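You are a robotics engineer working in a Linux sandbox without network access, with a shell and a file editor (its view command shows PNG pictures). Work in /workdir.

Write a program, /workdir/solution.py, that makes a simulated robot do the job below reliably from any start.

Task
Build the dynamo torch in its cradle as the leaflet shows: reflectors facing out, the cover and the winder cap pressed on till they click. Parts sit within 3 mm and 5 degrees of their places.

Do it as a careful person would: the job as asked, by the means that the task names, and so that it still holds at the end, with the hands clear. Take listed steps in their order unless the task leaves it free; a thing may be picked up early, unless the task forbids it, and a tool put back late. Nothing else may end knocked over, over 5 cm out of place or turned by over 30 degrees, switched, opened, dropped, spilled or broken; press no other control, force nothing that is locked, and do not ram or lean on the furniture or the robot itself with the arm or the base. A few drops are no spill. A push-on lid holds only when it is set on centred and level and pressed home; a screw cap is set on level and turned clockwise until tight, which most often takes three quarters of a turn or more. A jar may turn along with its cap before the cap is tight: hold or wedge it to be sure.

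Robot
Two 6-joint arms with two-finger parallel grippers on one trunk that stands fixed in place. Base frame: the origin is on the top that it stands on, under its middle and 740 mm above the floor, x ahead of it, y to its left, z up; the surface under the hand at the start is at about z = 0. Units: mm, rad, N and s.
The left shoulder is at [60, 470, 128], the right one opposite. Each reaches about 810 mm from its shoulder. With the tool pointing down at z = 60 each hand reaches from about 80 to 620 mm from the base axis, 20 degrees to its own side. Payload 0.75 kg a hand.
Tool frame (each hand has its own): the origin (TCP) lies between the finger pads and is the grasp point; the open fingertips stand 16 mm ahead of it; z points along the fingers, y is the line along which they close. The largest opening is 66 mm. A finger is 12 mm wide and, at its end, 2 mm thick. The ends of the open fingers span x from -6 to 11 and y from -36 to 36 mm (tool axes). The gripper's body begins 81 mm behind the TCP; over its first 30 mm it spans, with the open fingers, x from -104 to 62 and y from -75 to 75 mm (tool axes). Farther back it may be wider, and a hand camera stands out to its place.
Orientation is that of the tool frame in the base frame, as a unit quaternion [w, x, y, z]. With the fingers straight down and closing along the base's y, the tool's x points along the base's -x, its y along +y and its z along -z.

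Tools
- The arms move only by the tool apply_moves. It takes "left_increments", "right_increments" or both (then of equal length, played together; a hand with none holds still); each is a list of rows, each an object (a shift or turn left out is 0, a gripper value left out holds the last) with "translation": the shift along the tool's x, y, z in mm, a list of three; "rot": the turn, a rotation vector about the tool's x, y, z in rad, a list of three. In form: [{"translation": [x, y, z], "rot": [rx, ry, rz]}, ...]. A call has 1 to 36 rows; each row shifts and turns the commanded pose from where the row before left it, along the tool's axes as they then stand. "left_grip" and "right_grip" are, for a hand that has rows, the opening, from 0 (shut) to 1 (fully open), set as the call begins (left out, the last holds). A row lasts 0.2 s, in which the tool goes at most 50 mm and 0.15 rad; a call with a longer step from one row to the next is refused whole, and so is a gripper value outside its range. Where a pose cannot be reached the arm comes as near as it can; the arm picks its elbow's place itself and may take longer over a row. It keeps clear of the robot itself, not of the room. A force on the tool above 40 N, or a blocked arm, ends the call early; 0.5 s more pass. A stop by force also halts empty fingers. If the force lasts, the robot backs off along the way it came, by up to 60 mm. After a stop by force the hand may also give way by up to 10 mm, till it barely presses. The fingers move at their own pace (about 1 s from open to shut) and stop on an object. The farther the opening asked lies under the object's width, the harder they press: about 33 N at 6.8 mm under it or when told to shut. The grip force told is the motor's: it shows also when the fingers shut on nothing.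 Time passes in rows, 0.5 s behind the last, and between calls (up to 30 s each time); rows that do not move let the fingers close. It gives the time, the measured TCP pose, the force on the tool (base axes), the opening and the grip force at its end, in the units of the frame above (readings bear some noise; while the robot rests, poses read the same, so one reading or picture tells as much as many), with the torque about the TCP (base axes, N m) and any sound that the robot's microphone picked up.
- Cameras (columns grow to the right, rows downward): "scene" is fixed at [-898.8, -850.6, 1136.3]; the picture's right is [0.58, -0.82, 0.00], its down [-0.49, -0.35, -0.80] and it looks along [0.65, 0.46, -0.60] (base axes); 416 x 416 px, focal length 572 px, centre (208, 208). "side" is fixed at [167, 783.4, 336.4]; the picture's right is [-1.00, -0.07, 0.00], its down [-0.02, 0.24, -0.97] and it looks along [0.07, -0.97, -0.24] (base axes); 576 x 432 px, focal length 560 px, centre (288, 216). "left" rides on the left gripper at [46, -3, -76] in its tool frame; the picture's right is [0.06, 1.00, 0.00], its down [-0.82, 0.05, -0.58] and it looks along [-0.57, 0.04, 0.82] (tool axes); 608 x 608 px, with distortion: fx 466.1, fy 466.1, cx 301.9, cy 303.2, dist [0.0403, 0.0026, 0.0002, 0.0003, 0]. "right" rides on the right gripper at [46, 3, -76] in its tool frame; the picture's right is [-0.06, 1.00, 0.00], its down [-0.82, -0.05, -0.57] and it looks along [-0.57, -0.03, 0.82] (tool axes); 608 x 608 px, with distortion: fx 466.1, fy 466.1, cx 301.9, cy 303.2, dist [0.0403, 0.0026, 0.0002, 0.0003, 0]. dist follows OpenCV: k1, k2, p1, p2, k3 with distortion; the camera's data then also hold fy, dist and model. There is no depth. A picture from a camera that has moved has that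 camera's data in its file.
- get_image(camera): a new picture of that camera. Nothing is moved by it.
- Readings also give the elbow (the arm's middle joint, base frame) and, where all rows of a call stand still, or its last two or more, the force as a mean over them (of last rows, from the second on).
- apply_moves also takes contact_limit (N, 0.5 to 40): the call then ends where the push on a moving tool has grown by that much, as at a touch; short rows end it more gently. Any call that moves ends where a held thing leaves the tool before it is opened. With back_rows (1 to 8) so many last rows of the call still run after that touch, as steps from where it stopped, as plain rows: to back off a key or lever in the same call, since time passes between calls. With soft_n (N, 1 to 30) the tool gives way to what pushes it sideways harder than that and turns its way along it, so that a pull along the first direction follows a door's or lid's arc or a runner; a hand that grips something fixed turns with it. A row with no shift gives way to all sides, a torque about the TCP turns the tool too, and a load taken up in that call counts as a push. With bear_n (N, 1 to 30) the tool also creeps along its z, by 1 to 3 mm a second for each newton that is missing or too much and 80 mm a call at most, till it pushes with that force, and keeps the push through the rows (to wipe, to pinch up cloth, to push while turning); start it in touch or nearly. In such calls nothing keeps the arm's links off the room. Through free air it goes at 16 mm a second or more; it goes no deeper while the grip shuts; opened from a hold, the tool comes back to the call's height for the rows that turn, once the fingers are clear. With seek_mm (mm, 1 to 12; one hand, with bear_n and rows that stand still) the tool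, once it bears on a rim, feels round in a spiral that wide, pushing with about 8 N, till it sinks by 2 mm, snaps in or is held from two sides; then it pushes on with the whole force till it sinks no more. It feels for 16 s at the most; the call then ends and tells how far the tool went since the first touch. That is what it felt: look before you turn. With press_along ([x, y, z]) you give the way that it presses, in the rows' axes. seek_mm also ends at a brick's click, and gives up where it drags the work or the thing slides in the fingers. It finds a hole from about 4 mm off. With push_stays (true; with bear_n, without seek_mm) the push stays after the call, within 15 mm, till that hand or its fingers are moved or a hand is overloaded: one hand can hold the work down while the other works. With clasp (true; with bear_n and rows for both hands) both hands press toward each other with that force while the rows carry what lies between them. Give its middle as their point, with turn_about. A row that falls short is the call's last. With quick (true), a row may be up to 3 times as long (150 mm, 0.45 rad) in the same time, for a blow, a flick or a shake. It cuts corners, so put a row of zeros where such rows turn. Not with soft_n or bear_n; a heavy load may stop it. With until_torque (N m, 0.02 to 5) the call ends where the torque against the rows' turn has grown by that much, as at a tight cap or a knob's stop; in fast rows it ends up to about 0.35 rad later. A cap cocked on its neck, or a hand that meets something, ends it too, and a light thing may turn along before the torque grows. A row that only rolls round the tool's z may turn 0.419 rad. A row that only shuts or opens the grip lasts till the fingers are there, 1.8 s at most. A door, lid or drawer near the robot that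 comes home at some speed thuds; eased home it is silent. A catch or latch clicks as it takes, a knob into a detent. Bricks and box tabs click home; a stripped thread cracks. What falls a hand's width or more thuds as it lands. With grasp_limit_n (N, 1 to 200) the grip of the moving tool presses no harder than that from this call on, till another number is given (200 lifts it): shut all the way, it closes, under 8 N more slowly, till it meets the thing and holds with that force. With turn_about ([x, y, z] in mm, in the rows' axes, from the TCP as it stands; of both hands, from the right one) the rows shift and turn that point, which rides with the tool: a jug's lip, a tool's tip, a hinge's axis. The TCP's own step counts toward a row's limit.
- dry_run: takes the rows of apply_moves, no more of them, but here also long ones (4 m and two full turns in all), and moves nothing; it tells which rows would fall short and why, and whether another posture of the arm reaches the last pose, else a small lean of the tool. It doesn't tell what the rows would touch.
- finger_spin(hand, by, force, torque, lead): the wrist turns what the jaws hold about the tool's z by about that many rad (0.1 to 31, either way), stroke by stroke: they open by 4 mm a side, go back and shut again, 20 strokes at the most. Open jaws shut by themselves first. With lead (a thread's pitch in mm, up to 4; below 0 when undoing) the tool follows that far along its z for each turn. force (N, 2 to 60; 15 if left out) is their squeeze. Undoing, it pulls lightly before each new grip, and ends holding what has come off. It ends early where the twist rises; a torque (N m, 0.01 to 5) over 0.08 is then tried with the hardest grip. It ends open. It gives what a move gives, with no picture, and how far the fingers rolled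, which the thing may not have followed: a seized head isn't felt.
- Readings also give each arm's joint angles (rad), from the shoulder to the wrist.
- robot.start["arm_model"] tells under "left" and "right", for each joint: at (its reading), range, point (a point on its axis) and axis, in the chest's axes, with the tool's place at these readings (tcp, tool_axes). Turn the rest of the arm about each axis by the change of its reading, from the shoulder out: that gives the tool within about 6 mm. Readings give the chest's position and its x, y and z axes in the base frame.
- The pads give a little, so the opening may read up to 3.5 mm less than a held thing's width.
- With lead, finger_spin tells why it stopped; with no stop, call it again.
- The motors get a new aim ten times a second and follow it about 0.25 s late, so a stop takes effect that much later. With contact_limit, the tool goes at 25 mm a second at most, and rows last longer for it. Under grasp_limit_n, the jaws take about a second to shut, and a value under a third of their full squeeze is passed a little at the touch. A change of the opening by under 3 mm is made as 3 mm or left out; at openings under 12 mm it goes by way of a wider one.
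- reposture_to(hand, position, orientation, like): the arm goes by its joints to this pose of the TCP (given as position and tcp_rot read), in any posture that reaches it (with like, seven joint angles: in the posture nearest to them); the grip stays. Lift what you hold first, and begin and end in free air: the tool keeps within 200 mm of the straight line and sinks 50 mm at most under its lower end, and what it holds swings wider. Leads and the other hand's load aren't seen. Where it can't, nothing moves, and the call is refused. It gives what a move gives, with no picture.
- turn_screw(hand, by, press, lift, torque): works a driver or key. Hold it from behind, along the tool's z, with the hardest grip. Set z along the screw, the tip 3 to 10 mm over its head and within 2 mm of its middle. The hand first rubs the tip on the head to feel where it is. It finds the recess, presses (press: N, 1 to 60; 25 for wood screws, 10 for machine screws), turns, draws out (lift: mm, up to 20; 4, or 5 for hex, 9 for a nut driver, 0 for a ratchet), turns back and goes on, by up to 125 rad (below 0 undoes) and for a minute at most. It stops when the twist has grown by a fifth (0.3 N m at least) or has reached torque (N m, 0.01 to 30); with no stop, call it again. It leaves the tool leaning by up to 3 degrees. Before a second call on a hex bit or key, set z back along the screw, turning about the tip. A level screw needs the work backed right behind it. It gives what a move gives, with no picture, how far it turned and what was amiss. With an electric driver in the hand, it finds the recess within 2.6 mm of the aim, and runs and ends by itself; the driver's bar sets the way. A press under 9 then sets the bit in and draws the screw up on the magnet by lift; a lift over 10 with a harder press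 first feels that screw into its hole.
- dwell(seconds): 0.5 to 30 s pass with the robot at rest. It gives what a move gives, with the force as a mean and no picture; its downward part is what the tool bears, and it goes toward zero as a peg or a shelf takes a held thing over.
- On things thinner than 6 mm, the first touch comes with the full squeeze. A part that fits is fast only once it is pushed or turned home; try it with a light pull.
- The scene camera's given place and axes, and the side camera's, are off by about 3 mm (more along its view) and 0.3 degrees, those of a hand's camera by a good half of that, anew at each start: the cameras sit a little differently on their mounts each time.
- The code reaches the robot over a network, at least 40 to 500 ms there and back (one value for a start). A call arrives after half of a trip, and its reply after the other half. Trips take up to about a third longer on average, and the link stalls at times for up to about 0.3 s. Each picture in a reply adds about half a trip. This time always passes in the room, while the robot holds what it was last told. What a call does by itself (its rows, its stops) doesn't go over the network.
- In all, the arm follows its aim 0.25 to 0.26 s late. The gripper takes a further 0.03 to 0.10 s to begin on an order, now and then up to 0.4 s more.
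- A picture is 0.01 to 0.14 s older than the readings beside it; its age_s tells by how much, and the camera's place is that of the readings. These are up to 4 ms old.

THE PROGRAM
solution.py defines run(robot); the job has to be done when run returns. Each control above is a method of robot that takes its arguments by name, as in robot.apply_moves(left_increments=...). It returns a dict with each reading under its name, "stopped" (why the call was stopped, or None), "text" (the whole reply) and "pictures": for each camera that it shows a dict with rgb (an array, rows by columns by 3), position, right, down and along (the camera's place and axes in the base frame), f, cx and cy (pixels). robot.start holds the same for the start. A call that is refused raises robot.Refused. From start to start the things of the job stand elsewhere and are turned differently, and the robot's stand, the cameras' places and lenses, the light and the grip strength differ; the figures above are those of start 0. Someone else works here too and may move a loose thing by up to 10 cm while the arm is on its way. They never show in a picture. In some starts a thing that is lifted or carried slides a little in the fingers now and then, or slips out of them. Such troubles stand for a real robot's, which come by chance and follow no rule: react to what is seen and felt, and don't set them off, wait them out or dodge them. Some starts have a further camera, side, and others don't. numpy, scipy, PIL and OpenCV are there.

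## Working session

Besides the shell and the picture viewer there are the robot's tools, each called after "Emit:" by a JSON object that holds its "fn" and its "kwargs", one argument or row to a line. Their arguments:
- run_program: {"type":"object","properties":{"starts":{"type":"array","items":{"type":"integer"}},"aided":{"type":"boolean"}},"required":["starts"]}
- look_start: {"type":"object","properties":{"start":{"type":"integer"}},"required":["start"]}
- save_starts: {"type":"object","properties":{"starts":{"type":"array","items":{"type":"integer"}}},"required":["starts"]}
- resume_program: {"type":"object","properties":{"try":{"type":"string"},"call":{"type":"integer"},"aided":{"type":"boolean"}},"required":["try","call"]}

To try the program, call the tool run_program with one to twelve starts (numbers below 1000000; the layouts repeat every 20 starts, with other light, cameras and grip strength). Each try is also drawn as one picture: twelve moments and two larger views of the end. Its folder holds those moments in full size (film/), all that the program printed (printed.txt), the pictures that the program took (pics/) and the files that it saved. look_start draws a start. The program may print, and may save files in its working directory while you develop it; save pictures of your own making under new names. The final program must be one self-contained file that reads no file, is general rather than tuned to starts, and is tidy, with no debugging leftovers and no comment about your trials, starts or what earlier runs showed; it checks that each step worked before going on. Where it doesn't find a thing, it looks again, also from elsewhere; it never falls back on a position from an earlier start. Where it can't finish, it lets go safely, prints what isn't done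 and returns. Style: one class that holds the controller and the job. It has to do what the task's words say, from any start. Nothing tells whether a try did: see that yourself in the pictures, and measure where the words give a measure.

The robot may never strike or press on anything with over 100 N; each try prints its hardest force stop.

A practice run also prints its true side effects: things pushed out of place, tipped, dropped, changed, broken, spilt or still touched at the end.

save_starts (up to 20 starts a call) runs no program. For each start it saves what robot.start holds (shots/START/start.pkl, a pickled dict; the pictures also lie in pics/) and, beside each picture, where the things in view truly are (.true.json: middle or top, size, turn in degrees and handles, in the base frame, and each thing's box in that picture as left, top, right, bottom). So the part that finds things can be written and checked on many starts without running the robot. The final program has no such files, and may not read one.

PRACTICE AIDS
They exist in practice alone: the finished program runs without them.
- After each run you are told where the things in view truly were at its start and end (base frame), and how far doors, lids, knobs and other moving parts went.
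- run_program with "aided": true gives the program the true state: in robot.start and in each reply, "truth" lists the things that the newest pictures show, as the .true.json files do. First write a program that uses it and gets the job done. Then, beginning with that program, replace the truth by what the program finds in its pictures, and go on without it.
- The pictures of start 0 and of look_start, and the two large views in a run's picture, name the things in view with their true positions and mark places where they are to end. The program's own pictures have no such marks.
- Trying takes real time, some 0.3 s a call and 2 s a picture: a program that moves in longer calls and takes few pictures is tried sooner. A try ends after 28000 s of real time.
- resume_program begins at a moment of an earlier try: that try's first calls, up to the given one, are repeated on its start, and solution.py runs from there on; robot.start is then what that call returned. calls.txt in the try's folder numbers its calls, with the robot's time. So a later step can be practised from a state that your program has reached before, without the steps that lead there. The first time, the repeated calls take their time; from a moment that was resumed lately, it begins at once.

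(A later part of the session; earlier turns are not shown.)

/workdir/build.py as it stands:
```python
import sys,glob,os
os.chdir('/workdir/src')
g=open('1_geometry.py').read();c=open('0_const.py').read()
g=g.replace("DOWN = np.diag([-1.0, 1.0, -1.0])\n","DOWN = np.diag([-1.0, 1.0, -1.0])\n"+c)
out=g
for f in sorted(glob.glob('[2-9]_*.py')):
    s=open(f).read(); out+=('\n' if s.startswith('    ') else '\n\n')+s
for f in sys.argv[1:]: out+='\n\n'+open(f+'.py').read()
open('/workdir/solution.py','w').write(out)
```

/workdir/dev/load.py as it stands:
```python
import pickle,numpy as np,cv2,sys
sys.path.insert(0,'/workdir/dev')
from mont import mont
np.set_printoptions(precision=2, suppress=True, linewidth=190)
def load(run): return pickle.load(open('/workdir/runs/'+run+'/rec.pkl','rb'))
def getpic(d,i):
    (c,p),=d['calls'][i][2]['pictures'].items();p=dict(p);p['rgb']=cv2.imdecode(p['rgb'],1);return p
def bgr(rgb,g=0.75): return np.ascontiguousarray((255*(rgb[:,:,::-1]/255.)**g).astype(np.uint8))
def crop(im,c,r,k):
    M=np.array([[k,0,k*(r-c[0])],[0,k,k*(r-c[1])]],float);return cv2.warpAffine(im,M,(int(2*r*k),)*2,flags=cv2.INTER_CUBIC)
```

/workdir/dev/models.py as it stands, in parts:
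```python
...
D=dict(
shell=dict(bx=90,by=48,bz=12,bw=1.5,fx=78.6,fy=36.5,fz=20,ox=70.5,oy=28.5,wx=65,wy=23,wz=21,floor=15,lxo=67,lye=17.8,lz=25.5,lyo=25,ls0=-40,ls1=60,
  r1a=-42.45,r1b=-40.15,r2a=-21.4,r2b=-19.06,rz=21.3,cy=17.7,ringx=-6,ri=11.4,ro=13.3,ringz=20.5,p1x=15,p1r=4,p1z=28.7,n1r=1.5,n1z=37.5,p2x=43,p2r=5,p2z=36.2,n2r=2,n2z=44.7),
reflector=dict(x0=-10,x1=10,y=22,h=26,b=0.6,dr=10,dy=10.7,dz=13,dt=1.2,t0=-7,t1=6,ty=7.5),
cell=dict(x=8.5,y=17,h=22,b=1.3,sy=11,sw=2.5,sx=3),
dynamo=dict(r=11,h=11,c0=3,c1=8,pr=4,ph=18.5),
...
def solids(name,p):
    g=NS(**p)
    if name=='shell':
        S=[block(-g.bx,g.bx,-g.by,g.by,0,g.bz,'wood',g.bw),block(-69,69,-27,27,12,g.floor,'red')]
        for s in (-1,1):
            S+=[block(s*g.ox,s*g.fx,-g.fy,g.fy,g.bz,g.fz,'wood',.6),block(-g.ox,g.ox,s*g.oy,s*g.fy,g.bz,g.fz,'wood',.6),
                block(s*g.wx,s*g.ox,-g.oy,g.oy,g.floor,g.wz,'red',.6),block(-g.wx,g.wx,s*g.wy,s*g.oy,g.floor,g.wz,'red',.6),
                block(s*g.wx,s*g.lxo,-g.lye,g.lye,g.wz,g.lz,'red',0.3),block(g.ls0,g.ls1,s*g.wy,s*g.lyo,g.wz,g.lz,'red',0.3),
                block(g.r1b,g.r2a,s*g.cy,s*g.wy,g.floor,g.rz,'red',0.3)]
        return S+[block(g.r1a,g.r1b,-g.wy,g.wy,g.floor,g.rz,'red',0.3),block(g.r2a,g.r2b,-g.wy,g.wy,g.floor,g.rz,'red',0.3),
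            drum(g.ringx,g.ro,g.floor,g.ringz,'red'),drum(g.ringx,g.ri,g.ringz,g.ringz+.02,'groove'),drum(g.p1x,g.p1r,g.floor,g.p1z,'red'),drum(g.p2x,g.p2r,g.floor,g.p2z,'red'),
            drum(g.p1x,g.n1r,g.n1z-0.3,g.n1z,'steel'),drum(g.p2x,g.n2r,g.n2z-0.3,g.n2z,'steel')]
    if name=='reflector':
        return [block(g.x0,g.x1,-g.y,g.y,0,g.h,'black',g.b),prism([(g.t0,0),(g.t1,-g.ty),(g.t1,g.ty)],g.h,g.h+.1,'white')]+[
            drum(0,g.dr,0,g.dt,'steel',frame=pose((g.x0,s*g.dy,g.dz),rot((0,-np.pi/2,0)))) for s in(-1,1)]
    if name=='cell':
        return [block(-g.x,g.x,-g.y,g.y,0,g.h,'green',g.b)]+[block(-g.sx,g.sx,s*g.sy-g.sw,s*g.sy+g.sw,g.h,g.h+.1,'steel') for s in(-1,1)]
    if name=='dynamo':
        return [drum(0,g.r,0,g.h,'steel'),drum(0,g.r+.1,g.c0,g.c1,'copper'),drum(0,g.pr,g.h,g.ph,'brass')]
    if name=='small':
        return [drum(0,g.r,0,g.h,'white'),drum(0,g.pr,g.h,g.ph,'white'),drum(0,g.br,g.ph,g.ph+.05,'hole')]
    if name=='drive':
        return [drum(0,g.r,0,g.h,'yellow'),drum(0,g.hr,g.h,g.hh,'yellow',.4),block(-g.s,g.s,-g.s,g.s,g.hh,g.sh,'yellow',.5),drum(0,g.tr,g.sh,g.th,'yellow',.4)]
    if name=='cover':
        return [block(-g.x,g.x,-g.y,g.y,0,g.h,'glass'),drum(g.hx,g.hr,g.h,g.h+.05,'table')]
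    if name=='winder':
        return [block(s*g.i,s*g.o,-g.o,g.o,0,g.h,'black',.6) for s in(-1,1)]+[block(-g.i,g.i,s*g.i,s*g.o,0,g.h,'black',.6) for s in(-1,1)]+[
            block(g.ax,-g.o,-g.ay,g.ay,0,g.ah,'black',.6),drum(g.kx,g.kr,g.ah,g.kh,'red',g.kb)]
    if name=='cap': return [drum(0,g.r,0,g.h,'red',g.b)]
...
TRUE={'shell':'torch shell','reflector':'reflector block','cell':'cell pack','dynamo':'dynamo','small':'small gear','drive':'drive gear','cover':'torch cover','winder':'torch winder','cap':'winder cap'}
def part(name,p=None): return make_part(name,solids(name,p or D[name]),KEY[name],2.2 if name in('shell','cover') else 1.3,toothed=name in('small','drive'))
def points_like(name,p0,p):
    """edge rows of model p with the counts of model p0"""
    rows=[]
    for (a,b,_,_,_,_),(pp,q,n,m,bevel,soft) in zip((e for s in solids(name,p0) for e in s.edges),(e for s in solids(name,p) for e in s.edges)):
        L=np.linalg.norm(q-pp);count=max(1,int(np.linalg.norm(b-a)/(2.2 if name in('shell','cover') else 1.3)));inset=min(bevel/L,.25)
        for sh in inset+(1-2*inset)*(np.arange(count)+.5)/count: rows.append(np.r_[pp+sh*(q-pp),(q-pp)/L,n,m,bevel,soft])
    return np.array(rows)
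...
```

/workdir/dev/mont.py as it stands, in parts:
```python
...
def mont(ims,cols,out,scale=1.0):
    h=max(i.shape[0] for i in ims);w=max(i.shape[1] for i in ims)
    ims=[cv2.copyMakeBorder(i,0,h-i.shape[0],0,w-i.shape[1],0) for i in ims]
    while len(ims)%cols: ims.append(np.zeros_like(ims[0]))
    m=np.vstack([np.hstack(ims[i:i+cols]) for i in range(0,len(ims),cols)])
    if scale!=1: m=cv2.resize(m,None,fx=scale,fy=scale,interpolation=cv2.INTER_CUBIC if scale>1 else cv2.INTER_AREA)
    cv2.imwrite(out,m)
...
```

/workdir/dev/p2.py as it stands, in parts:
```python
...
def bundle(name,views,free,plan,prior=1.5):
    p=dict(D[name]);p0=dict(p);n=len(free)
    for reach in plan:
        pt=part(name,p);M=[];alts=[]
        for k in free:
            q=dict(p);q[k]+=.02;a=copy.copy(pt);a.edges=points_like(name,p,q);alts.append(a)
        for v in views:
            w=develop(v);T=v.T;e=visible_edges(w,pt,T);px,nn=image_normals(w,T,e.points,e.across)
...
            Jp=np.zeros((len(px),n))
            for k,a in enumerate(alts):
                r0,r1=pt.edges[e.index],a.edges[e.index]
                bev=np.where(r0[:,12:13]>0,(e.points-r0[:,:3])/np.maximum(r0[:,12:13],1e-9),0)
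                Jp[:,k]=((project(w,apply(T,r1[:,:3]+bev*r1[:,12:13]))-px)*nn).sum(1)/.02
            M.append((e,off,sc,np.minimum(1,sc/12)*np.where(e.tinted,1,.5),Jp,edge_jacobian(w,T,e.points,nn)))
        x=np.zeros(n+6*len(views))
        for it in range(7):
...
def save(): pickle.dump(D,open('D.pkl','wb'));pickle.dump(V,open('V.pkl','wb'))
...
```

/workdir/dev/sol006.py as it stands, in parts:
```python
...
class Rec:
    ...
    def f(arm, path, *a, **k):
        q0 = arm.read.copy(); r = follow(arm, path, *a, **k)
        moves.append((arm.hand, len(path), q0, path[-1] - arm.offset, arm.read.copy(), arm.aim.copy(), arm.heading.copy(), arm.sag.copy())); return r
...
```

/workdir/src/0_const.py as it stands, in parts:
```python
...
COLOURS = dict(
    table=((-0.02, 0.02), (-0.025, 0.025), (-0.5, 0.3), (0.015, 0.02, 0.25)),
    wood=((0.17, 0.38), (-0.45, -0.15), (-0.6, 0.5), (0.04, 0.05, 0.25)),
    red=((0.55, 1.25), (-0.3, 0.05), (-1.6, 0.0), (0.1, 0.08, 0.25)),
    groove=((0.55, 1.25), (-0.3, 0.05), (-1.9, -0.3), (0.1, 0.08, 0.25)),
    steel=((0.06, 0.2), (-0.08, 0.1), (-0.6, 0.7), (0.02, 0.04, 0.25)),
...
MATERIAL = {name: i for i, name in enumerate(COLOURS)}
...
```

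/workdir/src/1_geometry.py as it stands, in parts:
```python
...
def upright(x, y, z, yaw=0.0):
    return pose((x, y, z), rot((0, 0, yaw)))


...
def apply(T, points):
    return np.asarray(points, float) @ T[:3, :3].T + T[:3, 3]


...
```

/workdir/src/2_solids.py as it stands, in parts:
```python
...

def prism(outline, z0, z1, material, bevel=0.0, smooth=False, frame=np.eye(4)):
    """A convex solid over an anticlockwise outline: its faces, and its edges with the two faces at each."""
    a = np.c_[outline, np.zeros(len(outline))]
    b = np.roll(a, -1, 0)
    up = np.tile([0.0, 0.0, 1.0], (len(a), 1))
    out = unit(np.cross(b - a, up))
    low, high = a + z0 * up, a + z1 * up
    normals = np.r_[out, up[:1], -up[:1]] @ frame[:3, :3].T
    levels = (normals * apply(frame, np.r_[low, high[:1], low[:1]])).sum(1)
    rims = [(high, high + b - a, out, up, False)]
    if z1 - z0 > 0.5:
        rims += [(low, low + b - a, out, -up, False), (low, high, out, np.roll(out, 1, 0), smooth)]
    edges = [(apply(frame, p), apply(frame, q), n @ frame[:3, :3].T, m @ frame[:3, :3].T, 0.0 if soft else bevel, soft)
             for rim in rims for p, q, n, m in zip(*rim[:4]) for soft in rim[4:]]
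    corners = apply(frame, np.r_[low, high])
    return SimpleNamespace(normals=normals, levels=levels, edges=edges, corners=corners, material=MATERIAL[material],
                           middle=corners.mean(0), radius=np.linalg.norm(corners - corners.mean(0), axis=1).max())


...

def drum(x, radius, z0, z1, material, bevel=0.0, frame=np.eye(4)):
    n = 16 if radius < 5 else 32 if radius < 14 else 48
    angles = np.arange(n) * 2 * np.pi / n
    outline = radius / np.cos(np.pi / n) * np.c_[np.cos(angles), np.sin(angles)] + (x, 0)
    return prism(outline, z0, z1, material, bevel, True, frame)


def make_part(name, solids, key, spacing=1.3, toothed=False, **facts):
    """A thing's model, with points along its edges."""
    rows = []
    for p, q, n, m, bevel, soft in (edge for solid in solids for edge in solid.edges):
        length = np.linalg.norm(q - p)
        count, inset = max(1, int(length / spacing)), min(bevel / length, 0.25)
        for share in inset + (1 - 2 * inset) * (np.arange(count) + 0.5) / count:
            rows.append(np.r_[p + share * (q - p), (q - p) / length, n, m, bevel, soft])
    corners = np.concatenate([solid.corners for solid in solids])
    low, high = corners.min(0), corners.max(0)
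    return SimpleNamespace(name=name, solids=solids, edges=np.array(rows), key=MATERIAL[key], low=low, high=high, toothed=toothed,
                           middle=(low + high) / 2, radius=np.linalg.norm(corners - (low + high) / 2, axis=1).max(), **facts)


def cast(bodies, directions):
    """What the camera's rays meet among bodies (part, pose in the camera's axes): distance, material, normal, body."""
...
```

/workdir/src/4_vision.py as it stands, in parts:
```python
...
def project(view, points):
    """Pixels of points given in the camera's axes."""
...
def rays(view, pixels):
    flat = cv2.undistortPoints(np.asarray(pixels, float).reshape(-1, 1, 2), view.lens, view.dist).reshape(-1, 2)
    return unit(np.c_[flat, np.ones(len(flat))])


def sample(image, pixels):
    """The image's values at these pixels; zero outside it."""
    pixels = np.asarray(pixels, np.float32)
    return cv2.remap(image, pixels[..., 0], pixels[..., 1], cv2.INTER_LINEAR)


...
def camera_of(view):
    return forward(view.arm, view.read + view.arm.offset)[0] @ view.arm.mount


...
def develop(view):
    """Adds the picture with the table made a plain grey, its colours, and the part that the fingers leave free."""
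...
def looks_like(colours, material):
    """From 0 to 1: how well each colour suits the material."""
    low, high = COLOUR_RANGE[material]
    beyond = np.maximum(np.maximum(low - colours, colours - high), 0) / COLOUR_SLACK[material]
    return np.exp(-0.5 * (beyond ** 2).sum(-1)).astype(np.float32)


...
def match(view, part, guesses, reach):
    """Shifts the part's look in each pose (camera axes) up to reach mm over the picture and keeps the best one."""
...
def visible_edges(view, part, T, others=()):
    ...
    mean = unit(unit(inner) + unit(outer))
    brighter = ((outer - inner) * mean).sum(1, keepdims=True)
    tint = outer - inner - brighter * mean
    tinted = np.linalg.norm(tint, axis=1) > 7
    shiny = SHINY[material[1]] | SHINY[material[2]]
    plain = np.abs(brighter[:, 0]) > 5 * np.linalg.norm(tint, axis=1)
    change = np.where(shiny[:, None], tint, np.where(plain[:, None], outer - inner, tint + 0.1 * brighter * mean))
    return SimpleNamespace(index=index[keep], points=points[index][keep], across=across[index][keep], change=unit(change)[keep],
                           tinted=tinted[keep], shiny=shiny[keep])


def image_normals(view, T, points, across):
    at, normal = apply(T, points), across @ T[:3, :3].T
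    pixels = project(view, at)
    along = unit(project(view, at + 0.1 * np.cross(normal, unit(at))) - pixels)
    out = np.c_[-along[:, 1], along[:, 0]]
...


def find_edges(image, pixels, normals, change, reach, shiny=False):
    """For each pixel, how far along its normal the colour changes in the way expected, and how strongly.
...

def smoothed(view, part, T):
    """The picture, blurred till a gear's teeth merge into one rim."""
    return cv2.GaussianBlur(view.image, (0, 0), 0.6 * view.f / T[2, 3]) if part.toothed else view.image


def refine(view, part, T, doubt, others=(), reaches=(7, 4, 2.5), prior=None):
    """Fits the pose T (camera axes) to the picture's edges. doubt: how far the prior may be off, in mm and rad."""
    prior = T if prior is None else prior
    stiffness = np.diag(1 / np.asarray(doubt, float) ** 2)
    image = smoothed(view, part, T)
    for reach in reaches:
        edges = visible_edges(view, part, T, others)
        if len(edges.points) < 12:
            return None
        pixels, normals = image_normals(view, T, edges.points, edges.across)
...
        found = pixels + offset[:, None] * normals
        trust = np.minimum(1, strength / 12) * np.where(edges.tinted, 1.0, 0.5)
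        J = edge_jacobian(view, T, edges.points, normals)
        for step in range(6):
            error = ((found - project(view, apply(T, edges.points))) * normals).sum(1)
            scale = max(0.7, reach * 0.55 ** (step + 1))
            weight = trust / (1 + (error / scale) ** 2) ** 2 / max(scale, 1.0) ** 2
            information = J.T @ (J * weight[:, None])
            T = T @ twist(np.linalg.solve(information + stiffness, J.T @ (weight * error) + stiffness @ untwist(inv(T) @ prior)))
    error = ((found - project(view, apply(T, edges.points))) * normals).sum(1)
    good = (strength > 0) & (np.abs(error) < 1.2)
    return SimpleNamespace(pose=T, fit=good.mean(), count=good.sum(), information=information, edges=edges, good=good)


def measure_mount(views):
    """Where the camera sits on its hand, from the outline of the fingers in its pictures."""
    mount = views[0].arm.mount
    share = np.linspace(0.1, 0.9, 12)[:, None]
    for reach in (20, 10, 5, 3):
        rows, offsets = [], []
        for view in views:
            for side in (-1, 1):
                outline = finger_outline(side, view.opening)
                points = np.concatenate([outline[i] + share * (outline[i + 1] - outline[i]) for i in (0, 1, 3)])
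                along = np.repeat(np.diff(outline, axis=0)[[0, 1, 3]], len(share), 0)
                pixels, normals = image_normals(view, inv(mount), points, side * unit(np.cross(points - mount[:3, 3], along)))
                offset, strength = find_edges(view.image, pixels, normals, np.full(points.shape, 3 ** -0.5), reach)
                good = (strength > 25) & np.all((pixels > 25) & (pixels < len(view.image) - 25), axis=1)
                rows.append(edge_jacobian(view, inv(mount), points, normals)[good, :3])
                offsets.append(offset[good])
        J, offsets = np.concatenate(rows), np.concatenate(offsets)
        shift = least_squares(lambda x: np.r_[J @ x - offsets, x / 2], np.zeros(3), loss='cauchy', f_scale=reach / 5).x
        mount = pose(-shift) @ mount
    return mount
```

```bash
cd /workdir; sed -i 's/points, side \* unit(np.cross(points - mount\[:3, 3\], along)))/points, side * unit(np.cross(along, points - mount[:3, 3])))/' src/4_vision.py; python3 build.py; cd dev; python3 p4.py
```

```text
left [-0.85  0.12  1.23]
right [ 2.23 -1.69 -1.68]
2 [array([ -1.62,  -2.75,   4.69,   4.91, -17.53, -41.07]), array([ 29.13,   4.82, -12.59, -39.4 , -44.59,  24.96])] [5, 4] [2.21 0.29] 0.34427294070033554
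   shell      9 [ 2.38  0.37  0.01 -0.05  0.04] [0.3  0.17 0.2  0.12 0.15]
   reflector  5 [ 3.47  0.13  0.35 -0.23  0.04] [1.02 0.43 0.29 0.31 0.37]
   cell       4 [ 2.39  0.86 -2.28 -0.25 -1.18] [0.47 0.62 0.87 1.81 1.13]
   dynamo     5 [1.88 0.55 3.08 0.   0.45] [0.18 0.39 0.48 0.41 0.58]
   small      1 [5.29 2.3  2.74 2.01 1.25] [0. 0. 0. 0. 0.]
   drive      4 [ 4.63  1.76  7.96 -0.32  0.01] [1.37 2.98 0.82 0.3  0.21]
   cover      4 [ 7.22  4.55 -3.61 -0.34  0.95] [0.73 3.26 3.31 1.81 1.96]
   winder     5 [11.48 -3.81 -0.29 -3.56  2.65] [1.09 0.69 2.25 2.15 1.43]
   cap        5 [ 5.43 -1.   -0.44 -1.76  1.32] [0.21 0.36 1.08 1.   0.32]
left [-0.1   1.22  1.68]
right [ 0.39 -1.34 -0.17]
7 [array([-28.17,  -7.79,  11.14,  64.19,  11.25, -13.01]), array([  7.49,   2.7 ,  -2.63, -17.  ,   0.08, -29.34])] [4, 5] [-1.26 -0.75] 0.6163013870450413
   shell      10 [-1.23 -0.77 -0.   -0.    0.  ] [0.22 4.79 0.13 0.07 0.12]
   reflector  4 [-2.86  0.46  0.24 -0.07 -0.19] [0.45 0.58 0.1  0.27 0.34]
   cell       4 [-1.96 -2.23 -3.03  2.47  1.35] [0.63 0.67 0.86 1.19 0.66]
   dynamo     5 [-2.91 -0.01  3.12  0.33  0.62] [0.25 0.4  2.25 0.64 0.68]
   small      1 [0.36 0.62 2.61 1.47 1.78] [0. 0. 0. 0. 0.]
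   drive      3 [-1.39  0.06  6.39  0.09  0.37] [1.48 2.96 0.98 1.49 1.08]
   cover      5 [ 0.25 -1.59 -2.83  0.03  0.35] [0.87 0.62 0.54 0.33 0.38]
   winder     5 [ 0.5  -0.18 -3.07  1.17 -0.25] [1.3  1.6  1.48 0.95 1.61]
   cap        5 [ 0.14 -0.23 -0.9   0.42  0.19] [0.26 0.32 1.16 1.23 0.32]
left [ 1.64  1.51 -3.29]
right [-1.83  1.29  0.75]
14 [array([  0.  ,  -2.2 ,   9.67, -21.9 ,  -8.35,  37.57]), array([ 0.,  0.,  0.,  0., -0.,  0.])] [5, 0] [1.64 3.91] 0.6356460956664449
   shell      5 [1.63 3.94 0.08 0.06 0.04] [0.13 0.22 0.15 0.06 0.1 ]
   reflector  5 [ 0.35  3.85  0.78 -0.08  0.14] [0.51 0.48 0.34 0.45 0.3 ]
   cell       5 [-0.41  3.04 -3.71 -0.7  -0.52] [0.7  0.82 0.48 0.23 0.79]
   dynamo     4 [0.05 3.48 3.79 0.34 0.1 ] [0.19 0.35 1.05 0.33 0.4 ]
   small      4 [-2.46  2.69  8.03  0.81  0.12] [1.77 3.23 0.53 1.42 1.15]
   drive      2 [ 3.11  6.23  6.03 -0.21 -0.68] [0.43 3.14 0.69 0.14 0.42]
   cover      5 [ 0.38 -0.65 -1.43 -0.37 -0.68] [6.07 6.73 6.54 2.05 1.86]
   winder     4 [-1.58  1.36 -3.58  0.18 -0.78] [0.45 0.64 1.37 2.28 1.32]
   cap        5 [ 0.6   3.46 -1.94  0.5  -0.23] [0.59 0.32 1.67 1.22 0.76]
left [ 2.31 -0.56 -2.83]
right [-3.46 -1.33  3.87]
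18 [array([ 18.15,   2.59,   4.63, -74.69, -26.27,  28.37]), array([-20.03,  -2.18,  -6.35,  65.05, -23.12,  -9.33])] [5, 3] [5.27 4.43] -0.006646121959562379
   shell      8 [ 5.34  4.41  0.02 -0.01  0.01] [0.19 0.21 0.14 0.09 0.11]
   reflector  4 [ 5.61  4.5  -0.18 -0.34 -0.82] [1.11 0.82 0.36 1.71 0.32]
   cell       5 [ 5.79  3.23 -2.63 -1.27 -0.42] [1.32 1.   0.65 1.08 1.24]
   dynamo     4 [ 5.63  3.79  5.11  0.28 -0.85] [0.63 0.34 2.79 1.08 0.75]
   small      5 [ 4.1   3.98  5.97  0.18 -0.46] [2.88 2.99 1.43 0.92 1.16]
   drive      1 [10.53  6.16  4.27 -0.02 -0.27] [0. 0. 0. 0. 0.]
   cover      5 [ 6.93  4.21 -1.24 -1.56 -0.14] [3.56 1.62 3.26 2.1  2.09]
   winder     5 [ 6.53  4.46 -0.26 -1.62 -0.61] [1.18 0.49 3.   1.68 2.34]
   cap        5 [ 4.45  4.35 -1.14 -0.25 -0.82] [0.25 0.51 1.45 0.69 1.71]
```

```bash
cd /workdir/dev; cat > p5.py <<'E'
from p2 import *
FREE=dict(reflector='x1 y h b dr dy dz dt t0 t1 ty',cell='x y b sy sw sx',dynamo='r h c0 c1 pr',small='r h pr br',drive='r h hr hh s sh tr',cover='x y h hx hr',winder='o i h ay ah ax kx kr kb',cap='r b')
D['dynamo'].update(h=12,c0=3.5,c1=8.6,ph=18);D['small'].update(r=15.2,h=3.5,ph=14,pr=5.4);D['drive'].update(r=19.6,h=4,hh=13,sh=24,th=30,hr=6.4,s=3.6,tr=2.3);D['reflector'].update(x0=-9.5,x1=9.5,dz=14)
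ims=[]
for n in sys.argv[1:]:
    vs=[v for v in V if getattr(v,'name','')==n]
    for k in range(3):
        pt=part(n)
        for v in vs:
            w=develop(v)
            if k==0:
                G=[v.T0@upright(0,0,0,y) for y in ((0,np.pi) if n=='reflector' else (0,))]
                c=[refine(w,pt,match(w,pt,[T],6).pose,v.sig,reaches=(10,6,4,2.5),prior=T) for T in G]
                i=int(np.argmax([f.fit for f in c]));v.T=c[i].pose;v.T0=G[i]
            else: v.T=refine(w,pt,v.T,v.sig,prior=v.T0).pose
        bundle(n,vs,FREE[n].split(),(5,4,3) if k==0 else (3,2.5))
    print('   z',np.array([(camera_of(v)@v.T)[2,3] for v in vs]))
    for v in vs[1::max(1,len(vs)//3)][:3]:
        c=project(v,apply(v.T,part(n).middle));r=part(n).radius*466/v.T[2,3]*1.15;k=150/r
        im=crop(bgr(v.rgb,.7),c,r,k)[:300,:300]
        for p,ok in zip(project(v,apply(v.T,v.fit.edges.points)),v.fit.good): cv2.circle(im,tuple(((p-c+r)*k*16).astype(int)),16,(0,255,0) if ok else (255,0,255),-1,cv2.LINE_AA,4)
        ims.append(im)
save();mont(ims,6,'/workdir/pics/t.png')
E
python3 p5.py reflector cell dynamo small drive cover winder cap | awk 'NR%7==5||NR%7==6||NR%7==0'
```

```text
reflector fit [0.84 0.97 0.7  0.98 0.62 0.9  0.84 0.64 0.94 0.96 0.76 0.8  0.98 0.98 0.9  0.92 0.62 0.78]
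   x1=9.44(0.05) y=22.06(0.05) h=26.14(0.12) b=1.04(0.11) dr=9.37(0.08) dy=10.41(0.08) dz=15.89(0.15) dt=1.32(0.03) t0=-6.46(0.08) t1=5.20(0.04) ty=8.38(0.06)
   z [-0.   -0.33  0.07 -0.02  0.27  0.09 -0.07 -0.06 -0.07  0.36  0.3   0.46 -0.11  0.48 -0.56 -0.78 -0.07 -0.3 ]
cell fit [0.84 0.87 0.97 0.8  0.64 0.77 0.79 0.78 0.85 0.76 0.87 0.74 0.77 0.82 0.63 0.8  0.69 0.69]
   x=8.42(0.03) y=16.83(0.04) b=2.17(0.11) sy=10.49(0.03) sw=2.57(0.02) sx=3.08(0.02)
   z [ 0.59  0.12  0.18  0.12 -0.    0.    0.01  0.51 -0.41 -0.71 -0.65 -0.45 -0.15  0.61  0.15  0.76  0.36  0.39]
dynamo fit [0.69 0.8  0.7  0.81 0.71 0.72 0.79 0.75 0.82 0.75 0.71 0.83 0.71 0.75 0.74 0.88 0.86 0.81]
   r=11.04(0.02) h=11.66(0.09) c0=3.17(0.10) c1=8.23(0.10) pr=4.02(0.02)
   z [-0.06 -0.01  0.03  0.37 -0.03 -0.4  -0.18  0.06 -0.04 -0.46 -0.48 -0.27 -0.03 -0.48  0.16  0.64  0.5   0.05]
small fit [0.76 0.74 0.62 0.59 0.68 0.7  0.68 0.72 0.75 0.62 0.66]
   r=16.56(0.04) h=3.12(0.08) pr=5.99(0.04) br=2.11(0.02)
   z [-0.35 -0.59  0.24  0.72 -0.46  0.01  0.31  0.57 -0.18 -0.54  0.11]
drive fit [0.61 0.58 0.72 0.65 0.59 0.53 0.62 0.53 0.61 0.6 ]
   r=21.88(0.05) h=1.22(0.13) hr=7.30(0.06) hh=11.47(0.16) s=3.91(0.04) sh=22.88(0.15) tr=2.35(0.05)
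   z [ 0.93  1.28 -0.71  0.66  0.31 -0.94 -0.22 -1.15  0.61 -0.27]
cover fit [0.81 0.69 0.97 0.92 0.97 0.94 0.99 0.7  0.74 0.78 0.79 0.91 0.2  0.69 1.   0.83 0.99 0.4  1.  ]
   x=69.95(0.09) y=27.87(0.04) h=26.31(0.11) hx=43.08(0.08) hr=8.07(0.02)
   z [ 0.94  1.21  1.2   0.71 -1.02 -0.12 -0.79 -0.74 -0.9  -0.5  -0.43 -0.46  0.36 -1.14  0.33  0.72  0.45  0.59  0.15]
winder fit [0.77 0.77 0.84 0.71 0.77 0.84 0.8  0.74 0.67 0.74 0.81 0.71 0.76 0.84 0.74 0.79 0.81 0.74 0.84]
   o=9.48(0.02) i=4.56(0.03) h=10.07(0.07) ay=5.73(0.02) ah=5.01(0.08) ax=-55.97(0.10) kx=-49.33(0.08) kr=7.39(0.02) kb=2.38(0.11)
   z [ 0.23  0.34  0.63  0.74  0.33 -0.1  -0.13  0.3  -0.14  0.1  -0.52  0.08 -1.57 -0.99  0.05 -0.15 -0.1  -0.17 -0.18]
cap fit [0.96 0.94 0.72 0.81 0.98 0.97 0.95 0.73 0.83 0.96 0.94 0.94 0.61 0.76 0.96 0.97 0.93 0.86 0.82 0.94]
   r=7.85(0.02) b=0.89(0.08)
   z [ 0.02  0.03  0.31  0.17 -0.02  0.11  0.01 -0.04 -0.08  0.22 -0.25 -0.33  0.1  -0.48 -0.03 -0.09 -0.47  0.19 -0.25  0.05]
```

View /workdir/pics/t.png

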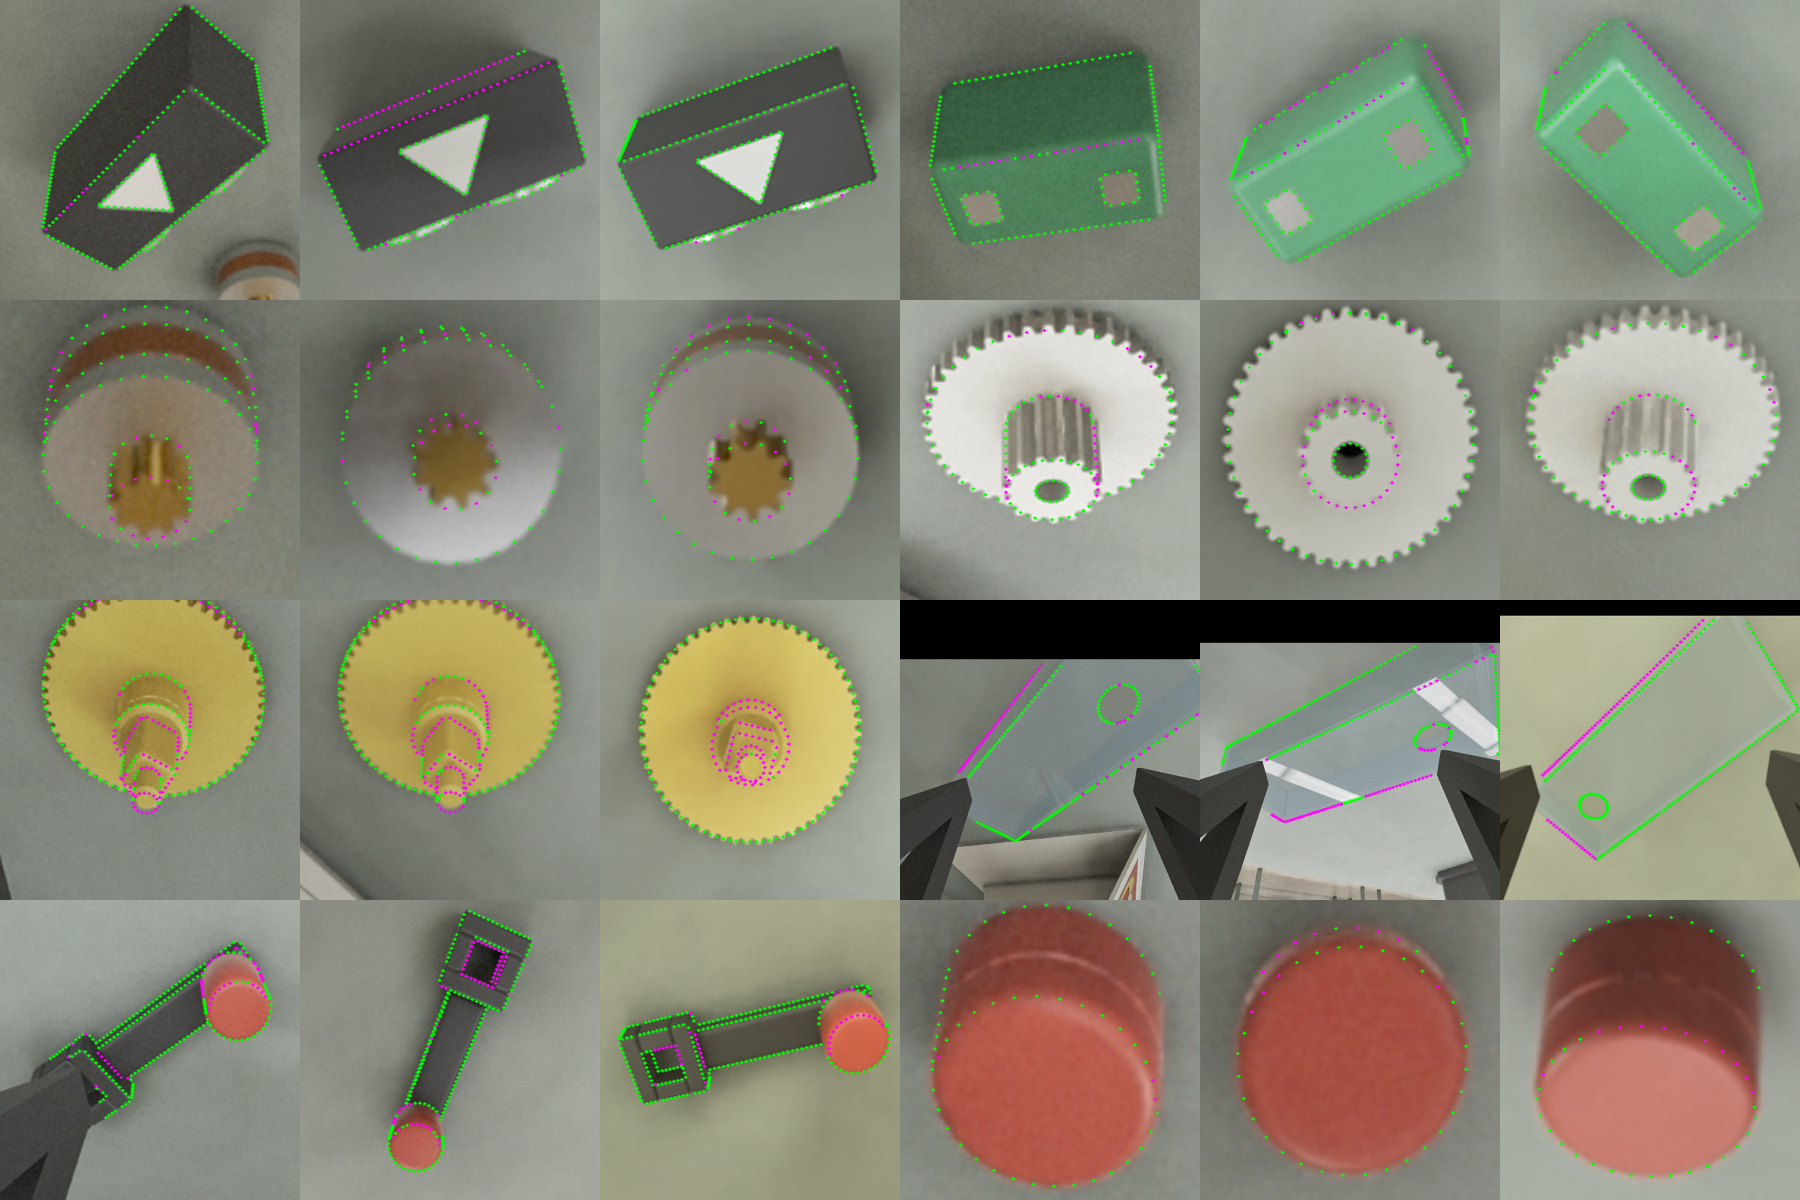

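```bash
cd /workdir/src; python3 - <<'E'
s=open('2_solids.py').read()
s=s.replace("def drum(x, radius, z0, z1, material, bevel=0.0, frame=np.eye(4)):","def drum(x, radius, z0, z1, material, bevel=0.0, frame=np.eye(4), toothed=False):")
s=s.replace("return prism(outline, z0, z1, material, bevel, True, frame)","return prism(outline, z0, z1, material, bevel, True, frame, toothed)")
s=s.replace("smooth=False, frame=np.eye(4)):","smooth=False, frame=np.eye(4), toothed=False):")
s=s.replace("0.0 if soft else bevel, soft)\n             for rim","0.0 if soft else bevel, soft, toothed)\n             for rim")
s=s.replace("spacing=1.3, toothed=False, ","spacing=1.3, ").replace(" toothed=toothed,","")
s=s.replace("for p, q, n, m, bevel, soft in (edge","for p, q, n, m, bevel, soft, toothed in (edge").replace("n, m, bevel, soft])","n, m, bevel, soft, toothed])")
open('2_solids.py','w').write(s)
s=open('4_vision.py').read()
a=s.index('def smoothed');b=s.index('def refine')
s=s[:a]+'''def meet_edges(view, T, edges, reach):
    """Looks for these edges in the picture; a gear's teeth are blurred into one rim for it."""
    pixels, normals = image_normals(view, T, edges.points, edges.across)
    offset, strength = find_edges(view.image, pixels, normals, edges.change, reach, edges.shiny)
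    if edges.toothed.any():
        blurred = cv2.GaussianBlur(view.image, (0, 0), 0.6 * view.f / T[2, 3])
        rim = find_edges(blurred, pixels, normals, edges.change, reach, edges.shiny)
        offset, strength = np.where(edges.toothed, rim, (offset, strength))
    return pixels + offset[:, None] * normals, normals, strength


'''+s[b:]
s=s.replace("    image = smoothed(view, part, T)\n","")
s=s.replace("""        pixels, normals = image_normals(view, T, edges.points, edges.across)
        offset, strength = find_edges(image, pixels, normals, edges.change, reach, edges.shiny)
        found = pixels + offset[:, None] * normals
""","""        found, normals, strength = meet_edges(view, T, edges, reach)
""")
s=s.replace("tinted=tinted[keep], shiny=shiny[keep])","tinted=tinted[keep], shiny=shiny[keep], toothed=edges[index[keep], 14] > 0)")
open('4_vision.py','w').write(s)
s=open('../dev/models.py').read()
s=s.replace(",toothed=name in('small','drive'))",")").replace("(a,b,_,_,_,_),(pp,q,n,m,bevel,soft)","(a,b,*_),(pp,q,n,m,bevel,soft,to)").replace("n,m,bevel,soft])","n,m,bevel,soft,to])")
s=s.replace("drum(0,g.r,0,g.h,'white'),drum(0,g.pr,g.h,g.ph,'white')","drum(0,g.r,0,g.h,'white',toothed=True),drum(0,g.pr,g.h,g.ph,'white',toothed=True)").replace("drum(0,g.r,0,g.h,'yellow')","drum(0,g.r,0,g.h,'yellow',toothed=True)").replace("g.ph,'brass')","g.ph,'brass',toothed=True)")
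open('../dev/models.py','w').write(s)
s=open('../dev/p2.py').read()
s=s.replace("off,sc=find_edges(smoothed(w,pt,T),px,nn,e.change,reach,e.shiny)","fo,_,sc=meet_edges(w,T,e,reach);off=((fo-px)*nn).sum(1)")
open('../dev/p2.py','w').write(s)
s=open('../dev/p5.py').read()
s=s.replace("r=19.6,h=4,hh=13,sh=24,th=30,hr=6.4,s=3.6,tr=2.3","r=21.3,h=3,hh=12,sh=24,th=30,hr=7,s=3.9,tr=2.5").replace("r=15.2,h=3.5","r=16.5,h=3.1").replace("drive='r h hr hh s sh tr'","drive='r hr hh s sh tr th'").replace(";D['reflector'].update(x0=-9.5,x1=9.5,dz=14)","")
open('../dev/p5.py','w').write(s)
E
cd ..; python3 build.py; cd dev; python3 p5.py dynamo small drive | awk 'NR%7==5||NR%7==6||NR%7==0'
cat > p6.py <<'E'
from p2 import *
C={}
for v in V:
    n=getattr(v,'name','')
    if not n or not hasattr(v,'fit') or v.fit.good.mean()<.62: continue
    w=develop(v);pt=part(n);g=np.stack(np.meshgrid(np.arange(0,608,3.),np.arange(0,608,3.)),-1)
    _,m,nr,wh=cast([(pt,v.T)],rays(w,g));m=np.where(wh==0,m,-1).reshape(g.shape[:2]);col=sample(w.colours,g);fr=sample(w.free,g)>.99
    for k in np.unique(m):
        mk=cv2.erode((m==k).astype(np.uint8),np.ones((3,3)))>0
        if k<0: mk&=cv2.dilate((m>=0).astype(np.uint8),np.ones((9,9)))>0
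        x=col[mk&fr]
        if len(x): C.setdefault((list(COLOURS)[k] if k>=0 else 'around',n),[]).append(x[np.random.randint(len(x),size=200)])
for k in sorted(C):
    x=np.concatenate(C[k]);p=np.percentile(x,(3,15,85,97),axis=0);print('%-8s %-10s'%k,'a',p[:,0],'b',p[:,1],'l',p[:,2],'suit %.2f'%looks_like(x,MATERIAL.get(k[0],0)).mean())
E
python3 p6.py
```

```text
dynamo fit [0.66 0.79 0.62 0.77 0.73 0.73 0.82 0.71 0.79 0.75 0.74 0.8  0.67 0.74 0.77 0.83 0.81 0.8 ]
   r=10.91(0.02) h=13.02(0.09) c0=4.70(0.11) c1=9.68(0.10) pr=3.93(0.02)
   z [ 0.01  0.02  0.07  0.22  0.16 -0.29 -0.24  0.16 -0.13 -0.33 -0.44 -0.14  0.06 -0.37  0.21  0.69  0.49  0.14]
small fit [0.8  0.73 0.64 0.62 0.71 0.69 0.7  0.71 0.76 0.64 0.68]
   r=16.57(0.04) h=3.05(0.08) pr=5.95(0.04) br=2.21(0.02)
   z [-0.27 -0.6   0.23  0.79 -0.52 -0.03  0.29  0.64 -0.18 -0.59  0.12]
drive fit [0.7  0.7  0.82 0.73 0.65 0.59 0.66 0.67 0.77 0.71]
   r=21.55(0.04) hr=7.05(0.04) hh=12.01(0.11) s=3.99(0.04) sh=23.61(0.12) tr=2.54(0.04) th=29.05(0.12)
   z [ 0.78  0.75 -0.14  0.67 -0.24 -0.63 -0.03 -0.71 -0.02 -1.04]
around   cap        a [-0.    0.01  0.03  0.04] b [-0.03 -0.02  0.01  0.02] l [-0.51 -0.34 -0.06  0.02] suit 0.90
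around   cell       a [-0.04 -0.03 -0.    0.01] b [-0.05 -0.03  0.    0.01] l [-0.66 -0.47 -0.07  0.  ] suit 0.88
around   cover      a [-0.01 -0.    0.01  0.02] b [-0.04 -0.02  0.01  0.03] l [-0.41 -0.23  0.04  0.14] suit 0.97
around   drive      a [-0.    0.    0.02  0.03] b [-0.06 -0.04  0.    0.01] l [-0.45 -0.3  -0.06  0.01] suit 0.90
around   dynamo     a [-0.01 -0.01  0.01  0.02] b [-0.04 -0.03  0.    0.01] l [-0.64 -0.46 -0.1  -0.02] suit 0.96
around   reflector  a [-0.02 -0.01  0.01  0.03] b [-0.04 -0.03  0.01  0.02] l [-0.8  -0.48 -0.06  0.02] suit 0.94
around   shell      a [-0.01  0.    0.03  0.08] b [-0.07 -0.04  0.01  0.02] l [-1.   -0.46 -0.02  0.07] suit 0.82
around   small      a [-0.01 -0.    0.01  0.02] b [-0.04 -0.03  0.01  0.01] l [-0.38 -0.27 -0.04  0.02] suit 0.97
around   winder     a [-0.01 -0.01  0.01  0.02] b [-0.04 -0.02  0.01  0.02] l [-0.82 -0.48 -0.06  0.03] suit 0.94
black    reflector  a [0.01 0.03 0.06 0.08] b [-0.04  0.01  0.06  0.07] l [-1.6  -1.11 -0.82 -0.51] suit 0.96
black    winder     a [0.01 0.04 0.07 0.09] b [-0.04  0.01  0.06  0.07] l [-1.88 -1.37 -0.79 -0.6 ] suit 0.94
brass    dynamo     a [0.18 0.31 0.38 0.41] b [-1.04 -0.89 -0.65 -0.43] l [-1.15 -0.85 -0.25  0.2 ] suit 0.95
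copper   dynamo     a [0.49 0.54 0.61 0.63] b [-0.6  -0.54 -0.42 -0.33] l [-1.28 -1.24 -0.97 -0.96] suit 0.96
glass    cover      a [-0.08 -0.06 -0.04 -0.02] b [0.05 0.06 0.09 0.1 ] l [-0.24 -0.15 -0.02  0.08] suit 0.78
green    cell       a [-0.7  -0.68 -0.41 -0.3 ] b [-0.38 -0.35 -0.24 -0.17] l [-0.88 -0.39  0.08  0.16] suit 0.99
groove   shell      a [0.65 0.82 1.05 1.27] b [-0.19 -0.13 -0.04 -0.01] l [-1.77 -1.12 -0.69 -0.45] suit 0.99
hole     small      a [0.04 0.07 0.08 0.09] b [-0.07 -0.06 -0.02 -0.02] l [-1.8  -1.1  -0.49 -0.31] suit 0.98
red      cap        a [0.64 0.78 1.   1.02] b [-0.16 -0.15 -0.07 -0.03] l [-1.51 -1.08 -0.56 -0.35] suit 1.00
red      shell      a [0.65 0.79 1.07 1.25] b [-0.21 -0.15 -0.05 -0.01] l [-1.81 -1.31 -0.61 -0.43] suit 0.97
red      winder     a [0.4  0.65 0.98 1.02] b [-0.18 -0.15 -0.06 -0.03] l [-1.57 -1.23 -0.51 -0.31] suit 0.96
steel    cell       a [0.03 0.04 0.1  0.11] b [-0.05 -0.03  0.08  0.09] l [-0.89 -0.45  0.34  0.45] suit 0.88
steel    dynamo     a [0.01 0.05 0.12 0.16] b [-0.14 -0.06  0.03  0.08] l [-0.67 -0.42  0.03  0.39] suit 0.88
steel    reflector  a [-0.01 -0.    0.07  0.1 ] b [-0.21 -0.15 -0.01  0.03] l [-0.38 -0.11  0.29  0.46] suit 0.35
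steel    shell      a [0.04 0.05 0.08 0.1 ] b [-0.02  0.01  0.07  0.08] l [-0.28 -0.05  0.37  0.44] suit 0.94
table    cover      a [-0.05  0.    0.01  0.02] b [-0.04 -0.03 -0.    0.06] l [-0.36 -0.24 -0.09  0.  ] suit 0.95
white    reflector  a [0.03 0.04 0.05 0.06] b [0.03 0.05 0.07 0.07] l [-0.21  0.34  0.49  0.59] suit 0.96
white    small      a [0.04 0.04 0.07 0.09] b [-0.05 -0.01  0.05  0.06] l [-0.32  0.15  0.42  0.46] suit 0.89
wood     shell      a [0.16 0.18 0.32 0.38] b [-0.39 -0.36 -0.21 -0.18] l [-0.85 -0.26  0.21  0.32] suit 0.97
yellow   drive      a [0.13 0.16 0.25 0.31] b [-0.9  -0.81 -0.63 -0.49] l [-0.49 -0.05  0.24  0.28] suit 0.97
```

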